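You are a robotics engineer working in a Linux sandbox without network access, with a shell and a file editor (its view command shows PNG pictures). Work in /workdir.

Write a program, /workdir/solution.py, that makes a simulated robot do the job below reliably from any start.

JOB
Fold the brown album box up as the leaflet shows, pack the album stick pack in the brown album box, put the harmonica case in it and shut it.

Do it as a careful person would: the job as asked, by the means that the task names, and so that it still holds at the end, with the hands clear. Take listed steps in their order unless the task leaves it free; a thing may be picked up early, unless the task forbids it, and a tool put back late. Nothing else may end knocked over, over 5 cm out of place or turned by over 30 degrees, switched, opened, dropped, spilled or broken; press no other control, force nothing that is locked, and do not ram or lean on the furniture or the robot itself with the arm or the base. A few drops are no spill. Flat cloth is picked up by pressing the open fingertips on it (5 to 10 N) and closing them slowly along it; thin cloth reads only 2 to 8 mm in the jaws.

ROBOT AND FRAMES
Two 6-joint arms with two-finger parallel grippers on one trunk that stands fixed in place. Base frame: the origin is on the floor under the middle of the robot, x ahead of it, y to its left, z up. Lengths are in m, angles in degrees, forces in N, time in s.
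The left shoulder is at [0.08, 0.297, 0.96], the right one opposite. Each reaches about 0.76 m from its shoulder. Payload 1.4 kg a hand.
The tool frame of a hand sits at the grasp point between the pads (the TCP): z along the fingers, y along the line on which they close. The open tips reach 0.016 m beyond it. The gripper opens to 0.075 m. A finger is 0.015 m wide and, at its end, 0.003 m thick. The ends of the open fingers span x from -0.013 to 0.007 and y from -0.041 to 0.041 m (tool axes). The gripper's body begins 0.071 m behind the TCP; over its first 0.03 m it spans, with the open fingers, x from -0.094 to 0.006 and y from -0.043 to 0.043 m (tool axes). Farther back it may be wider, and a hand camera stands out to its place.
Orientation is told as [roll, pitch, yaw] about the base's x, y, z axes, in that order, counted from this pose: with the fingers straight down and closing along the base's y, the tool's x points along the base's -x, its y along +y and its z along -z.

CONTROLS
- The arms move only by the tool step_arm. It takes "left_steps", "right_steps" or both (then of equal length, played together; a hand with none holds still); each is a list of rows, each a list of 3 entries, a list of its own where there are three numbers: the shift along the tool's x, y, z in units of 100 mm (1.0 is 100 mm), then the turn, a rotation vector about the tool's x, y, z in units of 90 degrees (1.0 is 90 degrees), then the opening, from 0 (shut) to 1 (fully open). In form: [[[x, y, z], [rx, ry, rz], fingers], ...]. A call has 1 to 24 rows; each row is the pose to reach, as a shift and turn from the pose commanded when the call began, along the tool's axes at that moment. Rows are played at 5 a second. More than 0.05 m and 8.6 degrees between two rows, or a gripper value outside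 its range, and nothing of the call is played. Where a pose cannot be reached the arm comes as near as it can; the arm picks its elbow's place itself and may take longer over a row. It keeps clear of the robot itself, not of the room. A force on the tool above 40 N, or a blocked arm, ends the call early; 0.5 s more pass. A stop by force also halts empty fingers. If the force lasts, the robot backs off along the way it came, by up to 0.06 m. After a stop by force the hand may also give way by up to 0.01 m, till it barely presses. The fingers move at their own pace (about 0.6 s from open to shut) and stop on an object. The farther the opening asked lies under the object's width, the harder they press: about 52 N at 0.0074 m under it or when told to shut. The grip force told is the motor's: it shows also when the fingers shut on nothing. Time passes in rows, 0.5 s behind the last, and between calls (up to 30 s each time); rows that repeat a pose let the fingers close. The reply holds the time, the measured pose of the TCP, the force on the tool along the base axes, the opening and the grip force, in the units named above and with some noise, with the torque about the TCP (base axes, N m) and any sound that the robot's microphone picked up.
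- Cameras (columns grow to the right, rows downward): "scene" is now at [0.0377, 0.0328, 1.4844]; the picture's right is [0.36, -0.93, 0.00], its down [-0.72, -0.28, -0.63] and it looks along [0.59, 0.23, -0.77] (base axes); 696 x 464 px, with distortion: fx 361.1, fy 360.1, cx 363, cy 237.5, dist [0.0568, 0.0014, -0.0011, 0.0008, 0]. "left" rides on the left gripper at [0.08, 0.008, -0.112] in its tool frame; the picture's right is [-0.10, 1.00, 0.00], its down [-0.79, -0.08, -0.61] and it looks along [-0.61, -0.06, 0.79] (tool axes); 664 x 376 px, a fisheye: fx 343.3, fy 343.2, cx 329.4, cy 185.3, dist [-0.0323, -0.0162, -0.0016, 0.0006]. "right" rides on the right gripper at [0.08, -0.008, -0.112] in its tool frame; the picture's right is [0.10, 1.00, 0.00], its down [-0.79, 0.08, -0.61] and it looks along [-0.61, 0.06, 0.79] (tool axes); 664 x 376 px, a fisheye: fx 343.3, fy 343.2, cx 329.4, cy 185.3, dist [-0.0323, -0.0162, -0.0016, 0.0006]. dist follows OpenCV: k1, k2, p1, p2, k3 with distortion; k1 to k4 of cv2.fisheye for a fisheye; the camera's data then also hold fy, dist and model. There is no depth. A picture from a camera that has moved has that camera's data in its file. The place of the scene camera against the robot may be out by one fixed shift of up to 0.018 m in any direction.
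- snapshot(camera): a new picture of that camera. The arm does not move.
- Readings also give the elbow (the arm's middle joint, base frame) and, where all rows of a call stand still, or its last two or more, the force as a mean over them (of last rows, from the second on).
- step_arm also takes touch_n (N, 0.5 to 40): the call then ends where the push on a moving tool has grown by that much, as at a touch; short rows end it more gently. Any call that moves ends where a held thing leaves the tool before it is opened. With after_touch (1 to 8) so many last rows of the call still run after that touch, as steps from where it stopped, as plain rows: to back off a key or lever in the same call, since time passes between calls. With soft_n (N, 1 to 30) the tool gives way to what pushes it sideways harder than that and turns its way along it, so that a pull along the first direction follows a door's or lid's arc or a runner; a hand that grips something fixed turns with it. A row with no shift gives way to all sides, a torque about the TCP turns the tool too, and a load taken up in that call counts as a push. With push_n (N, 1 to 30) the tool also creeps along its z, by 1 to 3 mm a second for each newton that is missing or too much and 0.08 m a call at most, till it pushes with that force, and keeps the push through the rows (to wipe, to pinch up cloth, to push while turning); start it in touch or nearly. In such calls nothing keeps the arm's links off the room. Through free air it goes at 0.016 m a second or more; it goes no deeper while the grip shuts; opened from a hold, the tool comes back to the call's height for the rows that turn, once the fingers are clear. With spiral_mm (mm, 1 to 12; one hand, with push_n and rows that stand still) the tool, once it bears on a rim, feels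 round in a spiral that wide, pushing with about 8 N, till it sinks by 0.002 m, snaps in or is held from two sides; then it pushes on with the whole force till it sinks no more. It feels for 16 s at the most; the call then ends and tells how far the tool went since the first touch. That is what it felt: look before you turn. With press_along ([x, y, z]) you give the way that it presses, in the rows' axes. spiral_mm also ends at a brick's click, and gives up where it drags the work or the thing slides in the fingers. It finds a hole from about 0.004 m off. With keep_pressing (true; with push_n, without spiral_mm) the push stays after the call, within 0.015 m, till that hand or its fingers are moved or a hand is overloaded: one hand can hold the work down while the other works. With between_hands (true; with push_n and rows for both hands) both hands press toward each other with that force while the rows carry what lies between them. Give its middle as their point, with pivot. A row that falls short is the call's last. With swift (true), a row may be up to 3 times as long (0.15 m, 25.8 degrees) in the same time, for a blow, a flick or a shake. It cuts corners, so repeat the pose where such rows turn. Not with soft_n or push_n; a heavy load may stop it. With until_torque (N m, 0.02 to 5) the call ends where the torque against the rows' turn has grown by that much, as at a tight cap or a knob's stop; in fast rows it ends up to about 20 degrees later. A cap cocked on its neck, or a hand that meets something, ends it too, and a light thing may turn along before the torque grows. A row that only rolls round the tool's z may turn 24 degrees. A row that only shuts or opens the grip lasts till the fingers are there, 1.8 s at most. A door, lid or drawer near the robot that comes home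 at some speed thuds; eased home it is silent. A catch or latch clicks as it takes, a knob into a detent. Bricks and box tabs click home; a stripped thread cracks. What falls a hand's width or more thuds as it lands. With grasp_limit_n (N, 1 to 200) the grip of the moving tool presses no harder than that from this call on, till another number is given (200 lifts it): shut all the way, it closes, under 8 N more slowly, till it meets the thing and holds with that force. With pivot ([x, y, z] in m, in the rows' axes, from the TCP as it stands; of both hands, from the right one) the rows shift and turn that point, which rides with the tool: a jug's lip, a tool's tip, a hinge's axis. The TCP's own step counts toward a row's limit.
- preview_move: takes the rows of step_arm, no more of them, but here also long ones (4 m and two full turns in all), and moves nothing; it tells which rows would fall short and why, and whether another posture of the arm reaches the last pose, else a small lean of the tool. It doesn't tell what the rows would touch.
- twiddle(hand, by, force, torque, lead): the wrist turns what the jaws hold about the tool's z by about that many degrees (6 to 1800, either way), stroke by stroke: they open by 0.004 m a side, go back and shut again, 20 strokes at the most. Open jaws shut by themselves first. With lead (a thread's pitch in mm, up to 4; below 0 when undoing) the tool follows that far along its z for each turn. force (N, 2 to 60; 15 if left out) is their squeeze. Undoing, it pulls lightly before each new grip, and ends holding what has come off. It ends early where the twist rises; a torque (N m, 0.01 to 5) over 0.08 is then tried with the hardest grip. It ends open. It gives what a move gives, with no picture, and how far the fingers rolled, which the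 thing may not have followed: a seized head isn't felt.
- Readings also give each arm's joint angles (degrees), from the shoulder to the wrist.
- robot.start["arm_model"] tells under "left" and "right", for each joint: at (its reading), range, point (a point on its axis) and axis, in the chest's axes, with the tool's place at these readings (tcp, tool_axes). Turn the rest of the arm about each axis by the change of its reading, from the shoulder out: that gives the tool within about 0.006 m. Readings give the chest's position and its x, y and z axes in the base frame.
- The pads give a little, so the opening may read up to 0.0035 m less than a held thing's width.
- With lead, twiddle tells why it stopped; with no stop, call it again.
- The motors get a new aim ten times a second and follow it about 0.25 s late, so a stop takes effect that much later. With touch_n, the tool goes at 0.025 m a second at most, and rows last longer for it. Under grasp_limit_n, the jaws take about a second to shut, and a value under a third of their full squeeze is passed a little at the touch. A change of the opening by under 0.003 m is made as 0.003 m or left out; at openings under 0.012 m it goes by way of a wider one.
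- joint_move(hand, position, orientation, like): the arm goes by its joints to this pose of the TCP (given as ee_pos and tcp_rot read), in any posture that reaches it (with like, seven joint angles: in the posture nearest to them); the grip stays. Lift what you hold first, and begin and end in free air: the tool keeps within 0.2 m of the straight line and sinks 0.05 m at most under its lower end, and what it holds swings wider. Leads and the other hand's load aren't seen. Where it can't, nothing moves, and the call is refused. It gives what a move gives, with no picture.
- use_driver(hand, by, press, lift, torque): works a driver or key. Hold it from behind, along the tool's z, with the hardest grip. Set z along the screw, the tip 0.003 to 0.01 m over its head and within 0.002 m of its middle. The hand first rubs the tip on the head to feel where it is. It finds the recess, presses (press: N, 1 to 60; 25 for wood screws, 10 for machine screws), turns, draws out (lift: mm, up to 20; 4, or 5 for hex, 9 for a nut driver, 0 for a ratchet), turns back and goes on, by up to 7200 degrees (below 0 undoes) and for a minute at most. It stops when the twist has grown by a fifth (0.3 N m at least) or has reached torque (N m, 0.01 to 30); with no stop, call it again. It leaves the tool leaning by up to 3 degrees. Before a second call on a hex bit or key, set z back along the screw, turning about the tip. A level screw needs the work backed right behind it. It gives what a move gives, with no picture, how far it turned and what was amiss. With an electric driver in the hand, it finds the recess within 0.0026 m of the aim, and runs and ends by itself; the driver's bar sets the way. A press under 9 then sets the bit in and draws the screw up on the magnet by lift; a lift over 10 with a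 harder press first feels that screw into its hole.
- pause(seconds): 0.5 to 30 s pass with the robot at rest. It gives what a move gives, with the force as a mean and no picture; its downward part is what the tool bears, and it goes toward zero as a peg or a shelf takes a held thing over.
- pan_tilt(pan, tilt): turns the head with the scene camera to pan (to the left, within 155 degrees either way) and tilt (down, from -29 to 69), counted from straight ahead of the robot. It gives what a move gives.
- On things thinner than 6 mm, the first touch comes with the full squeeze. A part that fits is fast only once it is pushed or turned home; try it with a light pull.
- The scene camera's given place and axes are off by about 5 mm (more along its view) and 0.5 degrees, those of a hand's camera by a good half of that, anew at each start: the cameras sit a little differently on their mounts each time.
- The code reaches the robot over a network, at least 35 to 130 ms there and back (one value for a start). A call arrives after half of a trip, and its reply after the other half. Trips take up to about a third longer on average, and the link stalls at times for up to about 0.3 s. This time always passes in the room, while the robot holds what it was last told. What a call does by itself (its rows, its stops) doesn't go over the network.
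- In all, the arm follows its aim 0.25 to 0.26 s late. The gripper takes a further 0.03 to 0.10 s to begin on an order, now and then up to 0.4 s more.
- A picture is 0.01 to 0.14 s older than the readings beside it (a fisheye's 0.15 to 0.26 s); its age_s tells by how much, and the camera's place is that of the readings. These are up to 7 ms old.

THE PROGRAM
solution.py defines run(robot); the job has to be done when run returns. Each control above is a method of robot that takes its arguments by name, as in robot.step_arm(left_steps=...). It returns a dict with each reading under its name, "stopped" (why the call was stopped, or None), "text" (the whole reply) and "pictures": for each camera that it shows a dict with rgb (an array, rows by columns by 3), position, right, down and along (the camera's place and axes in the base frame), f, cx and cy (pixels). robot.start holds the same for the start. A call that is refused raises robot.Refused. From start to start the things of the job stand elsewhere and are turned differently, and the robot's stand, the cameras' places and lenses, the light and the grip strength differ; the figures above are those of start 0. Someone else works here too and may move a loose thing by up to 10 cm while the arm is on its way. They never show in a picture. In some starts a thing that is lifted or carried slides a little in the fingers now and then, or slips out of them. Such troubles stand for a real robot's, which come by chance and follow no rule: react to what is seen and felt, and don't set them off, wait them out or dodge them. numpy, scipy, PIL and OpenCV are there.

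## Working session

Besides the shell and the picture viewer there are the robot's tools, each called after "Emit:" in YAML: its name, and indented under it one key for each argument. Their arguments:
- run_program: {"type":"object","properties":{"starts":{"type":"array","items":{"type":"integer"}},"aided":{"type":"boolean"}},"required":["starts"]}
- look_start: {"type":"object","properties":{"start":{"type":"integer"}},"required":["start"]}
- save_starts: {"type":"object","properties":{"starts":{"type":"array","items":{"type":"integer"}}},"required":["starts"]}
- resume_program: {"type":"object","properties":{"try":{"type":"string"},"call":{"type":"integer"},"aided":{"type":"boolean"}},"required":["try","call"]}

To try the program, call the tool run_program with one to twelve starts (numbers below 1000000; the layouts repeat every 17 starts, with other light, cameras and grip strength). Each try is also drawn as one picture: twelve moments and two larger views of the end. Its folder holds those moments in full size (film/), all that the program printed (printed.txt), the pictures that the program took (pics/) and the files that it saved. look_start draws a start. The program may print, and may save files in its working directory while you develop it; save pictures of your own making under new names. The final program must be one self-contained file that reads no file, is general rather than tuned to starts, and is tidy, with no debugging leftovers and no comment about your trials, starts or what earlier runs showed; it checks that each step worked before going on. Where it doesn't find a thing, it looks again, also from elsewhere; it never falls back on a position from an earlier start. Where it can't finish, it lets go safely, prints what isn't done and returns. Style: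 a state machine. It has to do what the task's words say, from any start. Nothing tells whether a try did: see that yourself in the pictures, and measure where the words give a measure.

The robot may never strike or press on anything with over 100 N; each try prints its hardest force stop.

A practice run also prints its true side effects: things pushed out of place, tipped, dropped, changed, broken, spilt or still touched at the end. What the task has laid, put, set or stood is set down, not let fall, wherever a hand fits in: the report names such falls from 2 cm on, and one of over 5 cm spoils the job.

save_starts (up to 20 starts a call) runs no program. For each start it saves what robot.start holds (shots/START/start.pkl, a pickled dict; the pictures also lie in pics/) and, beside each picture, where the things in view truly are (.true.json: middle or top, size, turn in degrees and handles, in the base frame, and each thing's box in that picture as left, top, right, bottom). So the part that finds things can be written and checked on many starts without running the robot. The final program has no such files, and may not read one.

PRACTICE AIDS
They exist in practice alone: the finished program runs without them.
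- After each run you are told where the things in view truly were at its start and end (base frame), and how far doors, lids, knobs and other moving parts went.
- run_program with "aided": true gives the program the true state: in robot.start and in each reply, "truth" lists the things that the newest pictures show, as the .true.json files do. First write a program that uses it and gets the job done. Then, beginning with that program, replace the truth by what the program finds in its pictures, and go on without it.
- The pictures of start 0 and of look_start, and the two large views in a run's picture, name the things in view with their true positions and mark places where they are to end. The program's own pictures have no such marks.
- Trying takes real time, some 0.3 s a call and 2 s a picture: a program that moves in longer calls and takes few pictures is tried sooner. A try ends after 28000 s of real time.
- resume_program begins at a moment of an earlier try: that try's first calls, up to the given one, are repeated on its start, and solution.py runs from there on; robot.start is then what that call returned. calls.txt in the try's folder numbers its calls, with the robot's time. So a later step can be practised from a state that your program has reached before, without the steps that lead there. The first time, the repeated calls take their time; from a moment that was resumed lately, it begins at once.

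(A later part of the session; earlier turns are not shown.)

```bash
cd /workdir/runs; for d in $(ls -d * | tail -2); do echo == $d; cat $d/log.txt | cut -c1-130 | sed 's/  */ /g; s/,z[-0-9]*,t0//' | head -62; done
```

```text
== 019_start10
side L 39.5174745853482 -1 0
21 N 3 squeeze B [-15.5 1.9] A [48.9 -0.5] th -2.2 w 61.4 g 4 box(396,147,2)
22 phi 12 w 64 B [-11.7 1.8] A [35.3 6.8] th 6.0 w 44.3 g 0 box(394,146,1)
23 phi 29 w 63 B [-10.7 1.9] A [33.8 16.1] th 17.7 w 43.7 g 0 box(393,146,1)
28 N 6 squeeze B [-13.7 2.1] A [51.6 -0.6] th -2.4 w 62.3 g 5 box(391,146,1)
29 phi 12 w 63 B [-11.5 2.1] A [41.7 7.7] th 6.0 w 50.5 g 0 box(389,145,1)
30 phi 28 w 61 B [-9.8 1.8] A [31. 14.4] th 17.1 w 39.7 g 0 box(388,144,1)
35 N 10 squeeze B [-16.6 1.7] A [57.1 -1.2] th -2.3 w 70.7 g 9 box(388,144,1)
36 phi 12 w 63 B [-15.7 1.6] A [39.2 7. ] th 5.6 w 52.1 g 0 box(387,144,1)
37 phi 28 w 62 B [-13.8 1.8] A [29.1 14.7] th 16.7 w 41.8 g 0 box(386,144,1)
42 N 14 squeeze B [-16.4 1.5] A [55.4 -2.1] th -2.8 w 68.8 g 13 box(386,144,1)
43 phi 12 w 62 B [-15.5 1.7] A [31.9 5.7] th 4.8 w 44.6 g 0 box(385,143,1)
44 phi 28 w 60 B [-13.8 1.2] A [28. 13.7] th 16.6 w 40.6 g 0 box(385,143,1)
47 off B [-16.5 93.4] A [61.5 93.2] th -0.1 w 75.0 g 0 box(385,143,1)
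side R 44.124972923239966 1 -15
53 N 3 squeeze B [-25.1 2.1] A [47.3 -0.3] th -1.9 w 69.4 g 4 box(385,143,1)
54 phi 13 w 73 B [-22.8 1.9] A [39.4 8.3] th 5.9 w 59.5 g 0 box(386,143,1)
55 phi 32 w 71 B [-21.3 2.1] A [29.2 17.9] th 17.3 w 49.9 g 0 box(387,143,1)
60 N 6 squeeze B [-21. 2.1] A [48.6 -0.7] th -2.3 w 66.7 g 4 box(387,143,1)
61 phi 13 w 69 B [-18.7 1.5] A [37.3 6.9] th 5.6 w 53.3 g 0 box(388,143,1)
62 phi 30 w 68 B [-19. 1.9] A [28.7 16.3] th 16.8 w 46.8 g 0 box(388,143,1)
67 N 10 squeeze B [-21.5 1.1] A [47.4 -1.1] th -1.8 w 66.0 g 8 box(387,143,1)
68 phi 13 w 70 B [-19.7 0.6] A [33.9 6. ] th 5.7 w 50.8 g 0 box(386,143,1)
69 phi 31 w 68 B [-20.7 -0.3] A [27. 14.1] th 16.8 w 46.8 g 0 box(386,143,1)
74 N 14 squeeze B [-25.2 -0.6] A [45.9 -3.6] th -2.4 w 68.2 g 14 box(386,143,1)
75 phi 13 w 69 B [-24.4 -0.8] A [45.9 6.3] th 5.8 w 67.6 g 11 sR=12 box(386,143,1)
 STOP 76 step_arm stopped in row 3 (left hand): the arm was blocked (hand on something outside); the commanded pose is now the me
76 phi 31 w 67 B [-7.2 6.5] A [51.2 29.5] th 21.5 w 59.8 g 0 sR=9 box(386,143,1)
79 off B [-31.7 83.9] A [46.2 79.3] th -3.4 w 75.0 g 0 sR=9 box(379,144,0)
wing R 38.773118930443815 -1 0
85 N 3 squeeze B [-28.3 3. ] A [41.3 0.3] th -2.2 w 66.7 g 5 box(379,144,0)
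86 phi 15 w 70 B [-26.7 2.6] A [32.1 8.6] th 5.8 w 56.1 g 0 box(380,144,0)
87 phi 36 w 67 B [-24.6 3.1] A [22.6 17.9] th 17.4 w 46.5 g 0 box(381,144,0)
92 N 6 squeeze B [-25. 2.9] A [41.5 0.4] th -2.2 w 63.5 g 6 box(381,145,0)
93 phi 15 w 67 B [-22.7 2.9] A [26.3 7.4] th 5.3 w 46.2 g 0 box(382,144,0)
94 phi 34 w 64 B [-21.8 3.1] A [22. 16.5] th 17.0 w 42.8 g 0 box(382,144,0)
99 N 10 squeeze B [-25.2 2.5] A [38.9 -0.2] th -2.3 w 61.1 g 9 wR=1 box(380,145,0)
100 phi 15 w 68 B [-25.1 2.2] A [38.1 8.5] th 5.7 w 60.5 g 6 wR=13 box(380,145,0)
101 phi 35 w 65 B [-25.1 1.1] A [20.4 14.8] th 16.8 w 44.6 g 0 wR=4 box(379,144,0)
106 N 14 squeeze B [-28.5 1.1] A [40.1 -2. ] th -2.6 w 65.7 g 12 wR=5 box(379,144,0)
107 phi 15 w 68 B [-28.3 0.9] A [39.5 7.8] th 5.8 w 65.1 g 9 wR=15 box(379,144,0)
108 phi 35 w 65 B [-26.8 0.7] A [34.7 20.8] th 18.1 w 61.7 g 10 wR=35 box(379,144,0)
111 off B [-27.8 91.9] A [49.9 91.4] th -0.4 w 74.7 g 0 wR=12 box(379,144,1)
wing L 35.03202612524197 1 15
117 N 3 squeeze B [-25.6 3.1] A [50.2 0.3] th -2.1 w 72.8 g 6 box(379,144,1)
118 phi 14 w 65 B [-22.5 3. ] A [35.6 9.3] th 6.2 w 55.5 g 0 box(377,145,1)
119 phi 34 w 63 B [-18.4 3.5] A [25.2 17.3] th 17.5 w 42.8 g 0 box(376,146,1)
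124 N 6 squeeze B [-22.3 3.2] A [46.3 0.2] th -2.5 w 65.7 g 17 box(373,144,1)
125 phi 14 w 65 B [-16.5 3.3] A [30.5 8.4] th 6.1 w 44.3 g 0 box(371,145,1)
126 phi 34 w 62 B [-16.1 3.2] A [28.3 17.8] th 18.1 w 43.7 g 0 box(371,145,1)
131 N 10 squeeze B [-28.8 3.8] A [40.8 0. ] th -3.1 w 66.7 g 12 box(373,144,1)
132 phi 15 w 67 B [-26.4 3.2] A [39.2 9.9] th 5.8 w 62.9 g 9 wL=12 box(373,145,1)
133 phi 34 w 64 B [-24.7 3.2] A [21.6 17.7] th 17.4 w 45.6 g 0 box(372,145,1)
138 N 14 squeeze B [-26.1 4.3] A [41.3 0.3] th -3.4 w 64.5 g 15 wL=1 box(373,145,1)
139 phi 14 w 65 B [-26. 3.4] A [39. 9.6] th 5.5 w 62.3 g 13 wL=13 box(374,145,1)
140 phi 33 w 62 B [-24.7 3.7] A [35.4 23. ] th 17.8 w 60.1 g 9 wL=32 box(374,145,1)
143 off B [-26.3 92.5] A [51.7 92.6] th 0.0 w 75.0 g 0 wL=11 box(374,144,1)
flap 35.14538227941793 1 -25
149 N 3 squeeze B [-25. 4.2] A [44.3 1.9] th -1.9 w 66.3 g 3 box(374,145,1)
150 phi 15 w 69 B [-24.3 3.3] A [34.4 9.5] th 6.0 w 56.1 g 0 box(374,146,1)
151 phi 34 w 66 B [-22.8 4. ] A [24.7 18.8] th 17.4 w 46.8 g 0 box(374,147,1)
156 N 6 squeeze B [-24.1 3.8] A [44. 1.8] th -1.7 w 65.1 g 4 flap=1 box(375,148,1)
== 019_start7
side L 36.22410410356706 -1 0
21 N 3 squeeze B [-18.2 2.2] A [57.3 -0.7] th -2.2 w 72.6 g 4 box(430,163,17)
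22 phi 12 w 64 B [-12.7 2.1] A [33.1 6.7] th 5.7 w 43.1 g 0 box(426,160,16)
23 phi 28 w 62 B [-11.2 1.6] A [32.6 15.4] th 17.4 w 42.9 g 0 box(426,160,16)
28 N 6 squeeze B [-14. 2.3] A [50.7 -0.4] th -2.3 w 61.8 g 7 box(424,159,16)
29 phi 12 w 66 B [-14.4 1.8] A [49.6 8.7] th 6.1 w 61.4 g 4 sL=12 box(424,159,16)
30 phi 29 w 64 B [-12.7 1.5] A [35.8 17.2] th 17.9 w 48.0 g 0 box(423,159,16)
35 N 10 squeeze B [-18.2 2.1] A [48.5 -1.5] th -3.1 w 63.8 g 14 box(424,158,16)
36 phi 12 w 64 B [-17.7 1.7] A [48.1 8.1] th 5.6 w 63.1 g 10 sL=11 box(424,158,16)
37 phi 28 w 62 B [-15.6 1.7] A [28.4 15.3] th 17.1 w 43.1 g 0 sL=7 box(425,158,16)
42 N 14 squeeze B [-19.8 1.6] A [50.4 -1.5] th -2.5 w 67.3 g 13 sL=7 box(425,158,16)
43 phi 12 w 66 B [-19.7 1.3] A [48.1 8.1] th 5.7 w 65.1 g 13 sL=17 box(425,158,16)
44 phi 29 w 65 B [-19.2 1.2] A [43.7 21.5] th 17.9 w 63.1 g 11 sL=34 box(425,158,16)
47 off B [-20.9 91.4] A [56.7 91.8] th 0.2 w 74.6 g 0 sL=12 box(425,158,16)
side R 42.0550931558935 1 -15
53 N 3 squeeze B [-21.2 1.2] A [47.8 -1.3] th -2.1 w 66.0 g 4 box(426,158,16)
54 phi 13 w 70 B [-18.9 1.3] A [36.6 6.8] th 5.6 w 52.8 g 0 box(427,158,16)
55 phi 31 w 68 B [-16.8 1.6] A [30.3 16. ] th 17.0 w 46.2 g 0 box(428,159,16)
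60 N 6 squeeze B [-22.9 0.7] A [47.4 -1.6] th -1.9 w 67.3 g 7 box(427,158,16)
61 phi 13 w 70 B [-20.8 0.8] A [48.9 8.5] th 6.3 w 67.1 g 5 sR=11 box(427,158,16)
62 phi 31 w 68 B [-19.5 1.1] A [29.8 16.4] th 17.2 w 48.6 g 0 box(429,159,16)
67 N 10 squeeze B [-23.6 0. ] A [47.5 -2.3] th -1.8 w 68.2 g 8 box(428,159,16)
68 phi 13 w 70 B [-20.6 0.4] A [47.3 8.1] th 6.4 w 65.3 g 10 sR=12 box(428,159,16)
69 phi 31 w 68 B [-20.3 -0.4] A [28.6 15.3] th 17.7 w 48.4 g 0 sR=8 box(426,159,16)
74 N 14 squeeze B [-28.6 -1.1] A [43.4 -3.9] th -2.2 w 69.1 g 12 sR=8 box(425,158,16)
75 phi 13 w 70 B [-26.8 -1.2] A [43.2 5.1] th 5.2 w 67.3 g 12 sR=19 box(425,158,16)
 STOP 76 step_arm stopped in row 3 (left hand): the arm was blocked (hand on something outside); the commanded pose is now the me
76 phi 31 w 68 B [-9.3 7.8] A [48.9 30.2] th 21.1 w 59.4 g 0 sR=13 box(424,158,16)
79 off B [-34.6 84. ] A [43.3 79.1] th -3.6 w 75.0 g 0 sR=13 box(413,159,16)
wing R 39.49378885449366 1 0
85 N 3 squeeze B [-27.4 2.6] A [39.1 0.2] th -2.1 w 63.6 g 4 box(412,158,16)
86 phi 15 w 70 B [-24.5 2.9] A [28.6 8.5] th 6.1 w 50.4 g 0 box(413,159,16)
87 phi 36 w 67 B [-23.8 3.2] A [23.9 18.5] th 17.7 w 47.1 g 0 box(413,159,16)
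92 N 6 squeeze B [-28.2 2.7] A [41.4 0.2] th -2.1 w 66.7 g 6 box(413,158,16)
93 phi 15 w 68 B [-27.9 2.6] A [40.9 9.9] th 6.1 w 66.2 g 4 wR=13 box(413,158,16)
94 phi 35 w 66 B [-26.4 2.5] A [20.2 16.9] th 17.1 w 45.8 g 0 box(414,159,15)
99 N 10 squeeze B [-27.2 2.4] A [41.3 -0.3] th -2.3 w 65.6 g 7 box(414,158,15)
100 phi 15 w 70 B [-24.9 2.1] A [28.5 7. ] th 5.3 w 50.6 g 0 box(413,158,15)
101 phi 36 w 67 B [-27.3 1.2] A [20.4 15.7] th 16.9 w 46.9 g 0 box(413,158,15)
106 N 14 squeeze B [-32.6 1. ] A [38.1 -1.9] th -2.3 w 67.8 g 15 box(413,158,15)
107 phi 15 w 71 B [-32.3 1. ] A [37.5 7.6] th 5.5 w 67.1 g 12 wR=14 box(413,158,15)
108 phi 36 w 68 B [-31. 1.] A [32.2 21.4] th 17.9 w 63.4 g 11 wR=34 box(412,158,15)
111 off B [-32.5 90. ] A [45.1 89.8] th -0.2 w 74.6 g 0 wR=12 box(412,158,15)
wing L 31.97120394966919 -1 -15
117 N 3 squeeze B [-27.2 3.3] A [41.5 -0.2] th -2.9 w 65.8 g 4 box(412,158,15)
118 phi 14 w 66 B [-21.8 3.4] A [27.9 8.1] th 5.5 w 46.9 g 0 box(410,157,16)
119 phi 34 w 64 B [-20.6 3.1] A [24.1 17.1] th 17.4 w 43.8 g 0 box(410,157,16)
124 N 6 squeeze B [-24.6 3.1] A [40.6 -0.4] th -3.1 w 62.3 g 8 box(411,158,16)
125 phi 14 w 66 B [-24.6 2.7] A [39.9 9.2] th 5.8 w 61.8 g 6 wL=14 box(411,158,16)
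126 phi 34 w 64 B [-21.8 2.5] A [22.8 16.7] th 17.6 w 43.8 g 0 wL=-1 box(410,158,16)
131 N 10 squeeze B [-25.9 3.9] A [38.4 0.1] th -3.4 w 61.4 g 9 box(413,157,16)
132 phi 14 w 63 B [-26. 2.9] A [37.6 9. ] th 5.5 w 60.9 g 6 wL=13 box(413,157,16)
133 phi 33 w 61 B [-22.7 3.1] A [20.9 16.2] th 16.8 w 42.5 g 0 wL=6 box(413,157,16)
138 N 14 squeeze B [-30.3 3.8] A [40.6 -0.4] th -3.4 w 68.0 g 13 wL=6 box(414,157,16)
139 phi 15 w 68 B [-28.8 3.1] A [40.1 9.7] th 5.4 w 66.2 g 14 wL=20 box(414,157,16)
140 phi 35 w 66 B [-27.6 3.1] A [34.6 22.8] th 17.6 w 62.3 g 10 wL=41 box(414,157,16)
143 off B [-28.9 91. ] A [49.1 91.1] th 0.1 w 75.0 g 0 wL=17 box(414,158,16)
flap 31.341340507353664 1 -25
149 N 3 squeeze B [-21. 4.5] A [45.1 2.3] th -1.8 w 63.1 g 4 box(414,160,16)
150 phi 14 w 67 B [-16.4 4.9] A [33. 9.9] th 5.9 w 46.6 g 0 box(413,163,16)
151 phi 34 w 65 B [-17.6 4.6] A [26.6 18.4] th 17.4 w 43.3 g 0 box(413,163,16)
 TEXT 156 left hand out of reach, approached as far as the arm can: row 2 (row 2: the arm would meet the robot's body; short by 0
```

```bash
cd /workdir/dev; ls; wc -l src/*.py *.py; cat mk.sh; ls ../runs | tail -8
```

```text
base0.py
base1.py
cal1.py
cal2.py
cal3.py
dbg.py
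e1.py
e2.py
e3.py
e4.py
e5.py
e6.py
fing.py
geo.py
lay.py
lib.py
maps.py
mk.sh
mock.py
mont.py
pinch.py
scans
src
t.py
tools.py
vis.py
xp.py
   147 src/10_geom.py
   116 src/20_card.py
   264 src/30_est.py
   156 src/40_arm.py
    51 base0.py
   115 base1.py
    17 cal1.py
    36 cal2.py
    36 cal3.py
    30 dbg.py
    32 e1.py
    28 e2.py
    51 e3.py
    51 e4.py
     7 e5.py
    21 e6.py
    44 fing.py
    16 geo.py
    22 lay.py
   713 lib.py
    12 maps.py
    46 mock.py
    21 mont.py
    17 pinch.py
    22 t.py
    34 tools.py
   114 vis.py
    41 xp.py
  2260 total
#!/bin/bash
# mk.sh [extra files]: library + dbg + extras -> solution.py and dev/lib.py
cd /workdir/dev; cat src/[1-7]*.py dbg.py > lib.py; cat lib.py "$@" > ../solution.py; python3 -m py_compile ../solution.py; rm -rf ../__pycache__
018_start12
018_start13
018_start14
018_start15
018_start16
018_start9
019_start10
019_start7
```

```bash
cd /workdir/dev; cat src/10_geom.py src/20_card.py
```

```text
import cv2
import numpy as np
from scipy import ndimage

# Lengths in the base frame are metres, those on the card are millimetres, angles are degrees.
TABLE = 0.74
EX, EY, EZ = np.eye(3)
RAD = np.pi / 180


# ---------------------------------------------------------------- rotations and cameras

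def unit(v):
    v = np.asarray(v, float)
    return v / (np.linalg.norm(v, axis=-1, keepdims=True) + 1e-12)


def rot(vector):
    """Rotation matrix of a rotation vector in degrees."""
    return cv2.Rodrigues(np.asarray(vector, float) * RAD)[0]


def rotvec(R):
    """Rotation vector, in degrees, of a rotation matrix."""
    v = np.array([R[2, 1] - R[1, 2], R[0, 2] - R[2, 0], R[1, 0] - R[0, 1]]) / 2
    sine, cosine = np.linalg.norm(v), (np.trace(R) - 1) / 2
    if cosine < -0.99:
        return cv2.Rodrigues(R)[0].ravel() / RAD
    return v * (np.arctan2(sine, cosine) / (sine + 1e-12) / RAD)


def sin(a):
    return np.sin(a * RAD)


def cos(a):
    return np.cos(a * RAD)


def wrap(a, period=360):
    return (a + period / 2) % period - period / 2


DOWN = np.diag([-1.0, 1.0, -1.0])


def from_rpy(rpy):
    return rot(EZ * rpy[2]) @ rot(EY * rpy[1]) @ rot(EX * rpy[0]) @ DOWN


def to_rpy(R):
    M = R @ DOWN
    return np.array([np.arctan2(M[2, 1], M[2, 2]), -np.arcsin(M[2, 0]), np.arctan2(M[1, 0], M[0, 0])]) / RAD


class Camera:
    """A lens at a place; the rows of `axes` are the picture's right, down and along."""

    def __init__(self, picture, place, axes, lens=(0, 0, 0)):
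        self.place, self.axes = place, axes
        self.size = picture["rgb"].shape[1::-1]
        self.focal = np.array([picture["f"], picture["fy"]]) * (1 + lens[0] / 100)
        self.middle = np.array([picture["cx"] + lens[1], picture["cy"] + lens[2]])
        self.dist = np.array(picture["dist"], float)
        self.fisheye = picture["model"] == "fisheye"

    def project(self, points):
        q = (points - self.place) @ self.axes.T
        d = self.dist
        if self.fisheye:
            r = np.hypot(q[..., 0], q[..., 1]) + 1e-12
            t = np.arctan2(r, q[..., 2])
            s = np.minimum(t * t, 2.5)
            flat = q[..., :2] * (t * (1 + s * (d[0] + s * (d[1] + s * (d[2] + s * d[3])))) / r)[..., None]
        else:
            depth = np.maximum(q[..., 2], 1e-3)
            x, y = np.clip(q[..., 0] / depth, -3, 3), np.clip(q[..., 1] / depth, -3, 3)
            s = x * x + y * y
            k = 1 + s * (d[0] + s * (d[1] + s * d[4]))
            flat = np.stack([x * k + 2 * d[2] * x * y + d[3] * (s + 2 * x * x),
                             y * k + d[2] * (s + 2 * y * y) + 2 * d[3] * x * y], -1)
        return flat * self.focal + self.middle

    def inside(self, pixels, border=4):
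        return ((pixels > border) & (pixels < np.array(self.size) - 1 - border)).all(-1)


def sample(image, pixels):
    return ndimage.map_coordinates(image, [pixels[..., 1], pixels[..., 0]], order=1, mode="nearest")


# ---------------------------------------------------------------- the arms' geometry

ROOT = {"left": np.array([0.06, 0.3, 0.96]), "right": np.array([0.06, -0.3, 0.96])}
UPPER, FORE, FORE_BEND = 0.264, np.hypot(0.245, 0.06), np.arctan2(0.06, 0.245) / RAD
JOINT_LOW = np.array([-148, -88, 2, -88, 2, -118.0])
JOINT_HIGH = np.array([148, 118, 175, 88, 178, 118.0])
STIFFNESS = np.array([80, 80, 80, 10, 10, 10.0]) * RAD      # N m a degree
TIP_Z, TIP_THICK, FULL_OPEN = 0.016, 0.003, 0.075
TIP = np.array([0, 0, TIP_Z])
ROLL_TO_TOOL = np.array([[0, 0, 1], [0, 1, 0], [-1, 0, 0.0]])


def forward(hand, q):
    """Place and axes of the tool, and a point on and the direction of each joint's axis."""
    points, axes = np.empty((6, 3)), np.empty((6, 3))
    p, R = ROOT[hand], np.eye(3)
    links = ((0, 0, 0), (0.02, 0, 0), (0, 0, UPPER), (0.245, 0, 0.06), (0.074, 0, 0), (0, 0, 0))
    turns = ((EZ, q[0]), (EY, q[1]), (EY, q[2] - 90), (EY, q[3]), (-EZ, q[4] - 90), (EX, q[5]))
    for i, (link, (axis, angle)) in enumerate(zip(links, turns)):
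        p = p + R @ link
        R = R @ rot(axis * angle)
        points[i], axes[i] = p, R @ axis
    return p + R @ (0.1663, 0, -0.044), R @ ROLL_TO_TOOL, points, axes


def inverse(hand, p, R):
    """Joint angles for a tool pose, and by how many mm the arm is short of being stretched out."""
    along = R[:, 2]
    wrist = p - 0.1663 * along - 0.044 * R[:, 0] - ROOT[hand]
    q1 = np.arctan2(wrist[1], wrist[0])
    out, side = np.array([np.cos(q1), np.sin(q1), 0]), np.array([-np.sin(q1), np.cos(q1), 0])
    dip = np.arctan2(-along[2], along @ out)
    u, w = wrist @ out - 0.074 * np.cos(dip) - 0.02, wrist[2] + 0.074 * np.sin(dip)
    span = np.hypot(u, w)
    bend = np.arccos(np.clip((span ** 2 - UPPER ** 2 - FORE ** 2) / (2 * UPPER * FORE), -1, 1))
    q2 = (np.arctan2(u, w) - np.arctan2(FORE * np.sin(bend), UPPER + FORE * np.cos(bend))) / RAD
    q3 = bend / RAD + FORE_BEND
    x0 = -np.sin(dip) * out - np.cos(dip) * EZ
    roll = np.arctan2(R[:, 1] @ -x0, R[:, 0] @ x0) / RAD
    q = [q1 / RAD, q2, q3, dip / RAD - (q2 + q3 - 90), 90 - np.arcsin(np.clip(along @ side, -1, 1)) / RAD, roll]
    return np.array(q), (UPPER + FORE - span) * 1000


def joint_room(hand, p, R):
    """How far a pose is from the arm's limits (degrees or mm, whichever is less)."""
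    q, slack = inverse(hand, p, R)
    return min((q - JOINT_LOW).min(), (JOINT_HIGH - q).min(), slack)


def gravity_torque(hand, q):
    p, R, points, axes = forward(hand, q)
    middles = np.array([(points[1] + points[2]) / 2, (points[2] + points[3]) / 2, points[4],
                        points[5] + axes[5] * 0.04, p + R @ (-0.04, 0, -0.1)])
    masses = np.triu(np.tile([1.2, 1.0, 0.45, 0.4, 0.7], (6, 1)), -1)
    arms = masses @ middles - masses.sum(1)[:, None] * points
    return 9.81 * (arms[:, 0] * axes[:, 1] - arms[:, 1] * axes[:, 0])


# ---------------------------------------------------------------- the card

THICK = 3.0
HALF_X, HALF_Y, WALL = 96.6, 81.7, 49.0
SIDES = (("L", -1), ("R", 1))


def cut_pattern():
    """Each panel's parent, a point of its crease, its way out from there and its outline, flat, in mm."""
    def band(x0, y0, x1, y1):
        return [(-x0, y0), (x0, y0), (x1, y1), (-x1, y1)]

    panels = {
        "base": (None, None, None, band(HALF_X, -HALF_Y, HALF_X, HALF_Y)),
        "front": ("base", (0, -HALF_Y), (0, -1), band(98, -HALF_Y, 98, -132)),
        "top": ("front", (0, -130.6), (0, -1), band(95, -130.6, 95, -137.1)),
        "inner": ("top", (0, -137.1), (0, -1), band(93.9, -137.1, 91.5, -186.1)),
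        "back": ("base", (0, HALF_Y), (0, 1), band(HALF_X, HALF_Y, HALF_X, 131.8)),
        "lid": ("back", (0, 130.6), (0, 1), band(93.8, 130.6, 93.8, 285)),
        "flap": ("lid", (0, 283.7), (0, 1), band(88.7, 283.7, 76.5, 327)),
    }
    halves = {
        "tab": ("inner", (0, -186.1), (0, -1), [(37, -186.1), (72, -186.1), (72, -189), (37, -189)]),
        "side": ("base", (HALF_X, 0), (1, 0), [(HALF_X, -78.3), (145.8, -78.3), (145.8, 78.3), (HALF_X, 78.3)]),
        "front ear": ("side", (121, -78.3), (0, -1),
                      [(99, -78.3), (144.2, -78.3), (144.2, -118.5), (134, -139.2), (99, -139.2)]),
        "back ear": ("side", (121, 78.3), (0, 1), [(99, 78.3), (144.2, 78.3), (144.2, 115), (134.4, 135), (99, 135)]),
        "wing": ("lid", (92, 207), (1, 0), [(92, 136.3), (102, 139.4), (111.6, 146.3), (122.8, 160.6),
                                            (134.2, 182), (134.2, 262), (92, 278.9)]),
    }
    for tag, s in SIDES:
        for name, (parent, crease, out, outline) in halves.items():
            panels[f"{name} {tag}"] = (f"side {tag}" if parent == "side" else parent, (s * crease[0], crease[1]),
                                       (s * out[0], out[1]), [(s * x, y) for x, y in outline])
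    return panels


PANELS = cut_pattern()
NAMES = list(PANELS)
CREASES = [name for name in NAMES[1:] if not name.startswith("tab")]


class Card:
    """The blank as hinged slabs, with sample points along their edges."""

    def __init__(self, step=4.0):
        self.planes, rows = [], []
        for i, name in enumerate(NAMES):
            outline = np.array(PANELS[name][3], float)
            planes = [(0, 0, 1, THICK), (0, 0, -1, 0)]
            for a, b in zip(outline, np.roll(outline, -1, 0)):
                t = unit(b - a)
                m = np.array([t[1], -t[0]])
                m *= np.sign(m @ (a - outline.mean(0)))
                planes.append((*m, 0, m @ a))
                count = max(1, int(np.linalg.norm(b - a) / step))
                for k in range(count):
                    p = a + (b - a) * (k + 0.5) / count
                    rows += [(i, *p, z, *t, 0, *m, 0, 0, 0, up) for z, up in ((0, -1), (THICK, 1))]
            self.planes.append(np.array(planes, float))
        rows = np.array(rows)
        self.panel = rows[:, 0].astype(int)
        self.point, self.tangent, self.outward, self.normal = np.split(rows[:, 1:], 4, axis=1)
        self.point = self.point / 1000

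    @staticmethod
    def frames(pose, angles):
        """Rotation and offset of each panel, from the flat pattern into the base frame."""
        placed = {"base": (rot(EZ * pose[2]), np.array([pose[0] / 1000, pose[1] / 1000, TABLE]))}
        for name in NAMES[1:]:
            parent, crease, out, _ = PANELS[name]
            R, o = placed[parent]
            turn = rot(np.array([out[1], -out[0], 0]) * angles.get(name, 0.0))
            h = np.array([*crease, THICK / 2]) / 1000
            placed[name] = (R @ turn, o + R @ (h - turn @ h))
        return np.array([placed[n][0] for n in NAMES]), np.array([placed[n][1] for n in NAMES])

    def points(self, frames, which):
        i = self.panel[which]
        return np.einsum("nij,nj->ni", frames[0][i], self.point[which]) + frames[1][i]

    def cast(self, frames, origin, rays):
        """The panel that each ray meets first (-1 for none) and how far away."""
        nearest, who = np.full(len(rays), 9.0), np.full(len(rays), -1)
        for i, planes in enumerate(self.planes):
            slope = rays @ frames[0][i] @ planes[:, :3].T
            gap = planes[:, 3] / 1000 - planes[:, :3] @ ((origin - frames[1][i]) @ frames[0][i])
            t = gap / np.where(abs(slope) < 1e-9, 1e-9, slope)
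            enter, leave = np.where(slope < 0, t, -9).max(1), np.where(slope >= 0, t, 9).min(1)
            hit = (enter < leave) & (enter > 0) & (enter < nearest)
            nearest[hit], who[hit] = enter[hit], i
        return who, nearest

    def contours(self, frames, camera, among=None):
        """Visible contour samples: their numbers, pixels, outward normals and whether no card lies beyond."""
        which = np.arange(len(self.panel)) if among is None else np.flatnonzero(among)
        R, world = frames[0][self.panel[which]], self.points(frames, which)
        t, m, n = (np.einsum("nij,nj->ni", R, v[which]) for v in (self.tangent, self.outward, self.normal))
        view, pixels = world - camera.place, camera.project(world)
        keep = (((view * m).sum(1) < 0) != ((view * n).sum(1) < 0)) & camera.inside(pixels)
        keep &= view @ camera.axes[2] > 0.03
        which, world, view, pixels, t, away = (a[keep] for a in (which, world, view, pixels, t, m + n))
        out = unit(np.cross(t, view))
        out *= np.sign((out * away).sum(1))[:, None]
        far = np.linalg.norm(view, axis=1)
        probes = np.vstack([view - out * 0.0004, view + out * 0.0012, view + out * far[:, None] * 0.012])
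        who, depth = (a.reshape(3, -1) for a in self.cast(frames, camera.place, unit(probes)))
        normals = unit((camera.project(world + t * 0.001) - pixels)[:, ::-1] * (1, -1))
        normals *= np.sign((normals * (camera.project(world + out * 0.001) - pixels)).sum(1))[:, None]
        keep = (who[0] == self.panel[which]) & (abs(depth[0] - far) < 0.012) & (depth[1:] > far + 0.008).all(0)
        return which[keep], pixels[keep], normals[keep], (who[1:] < 0).all(0)[keep]


CARD = Card()
```

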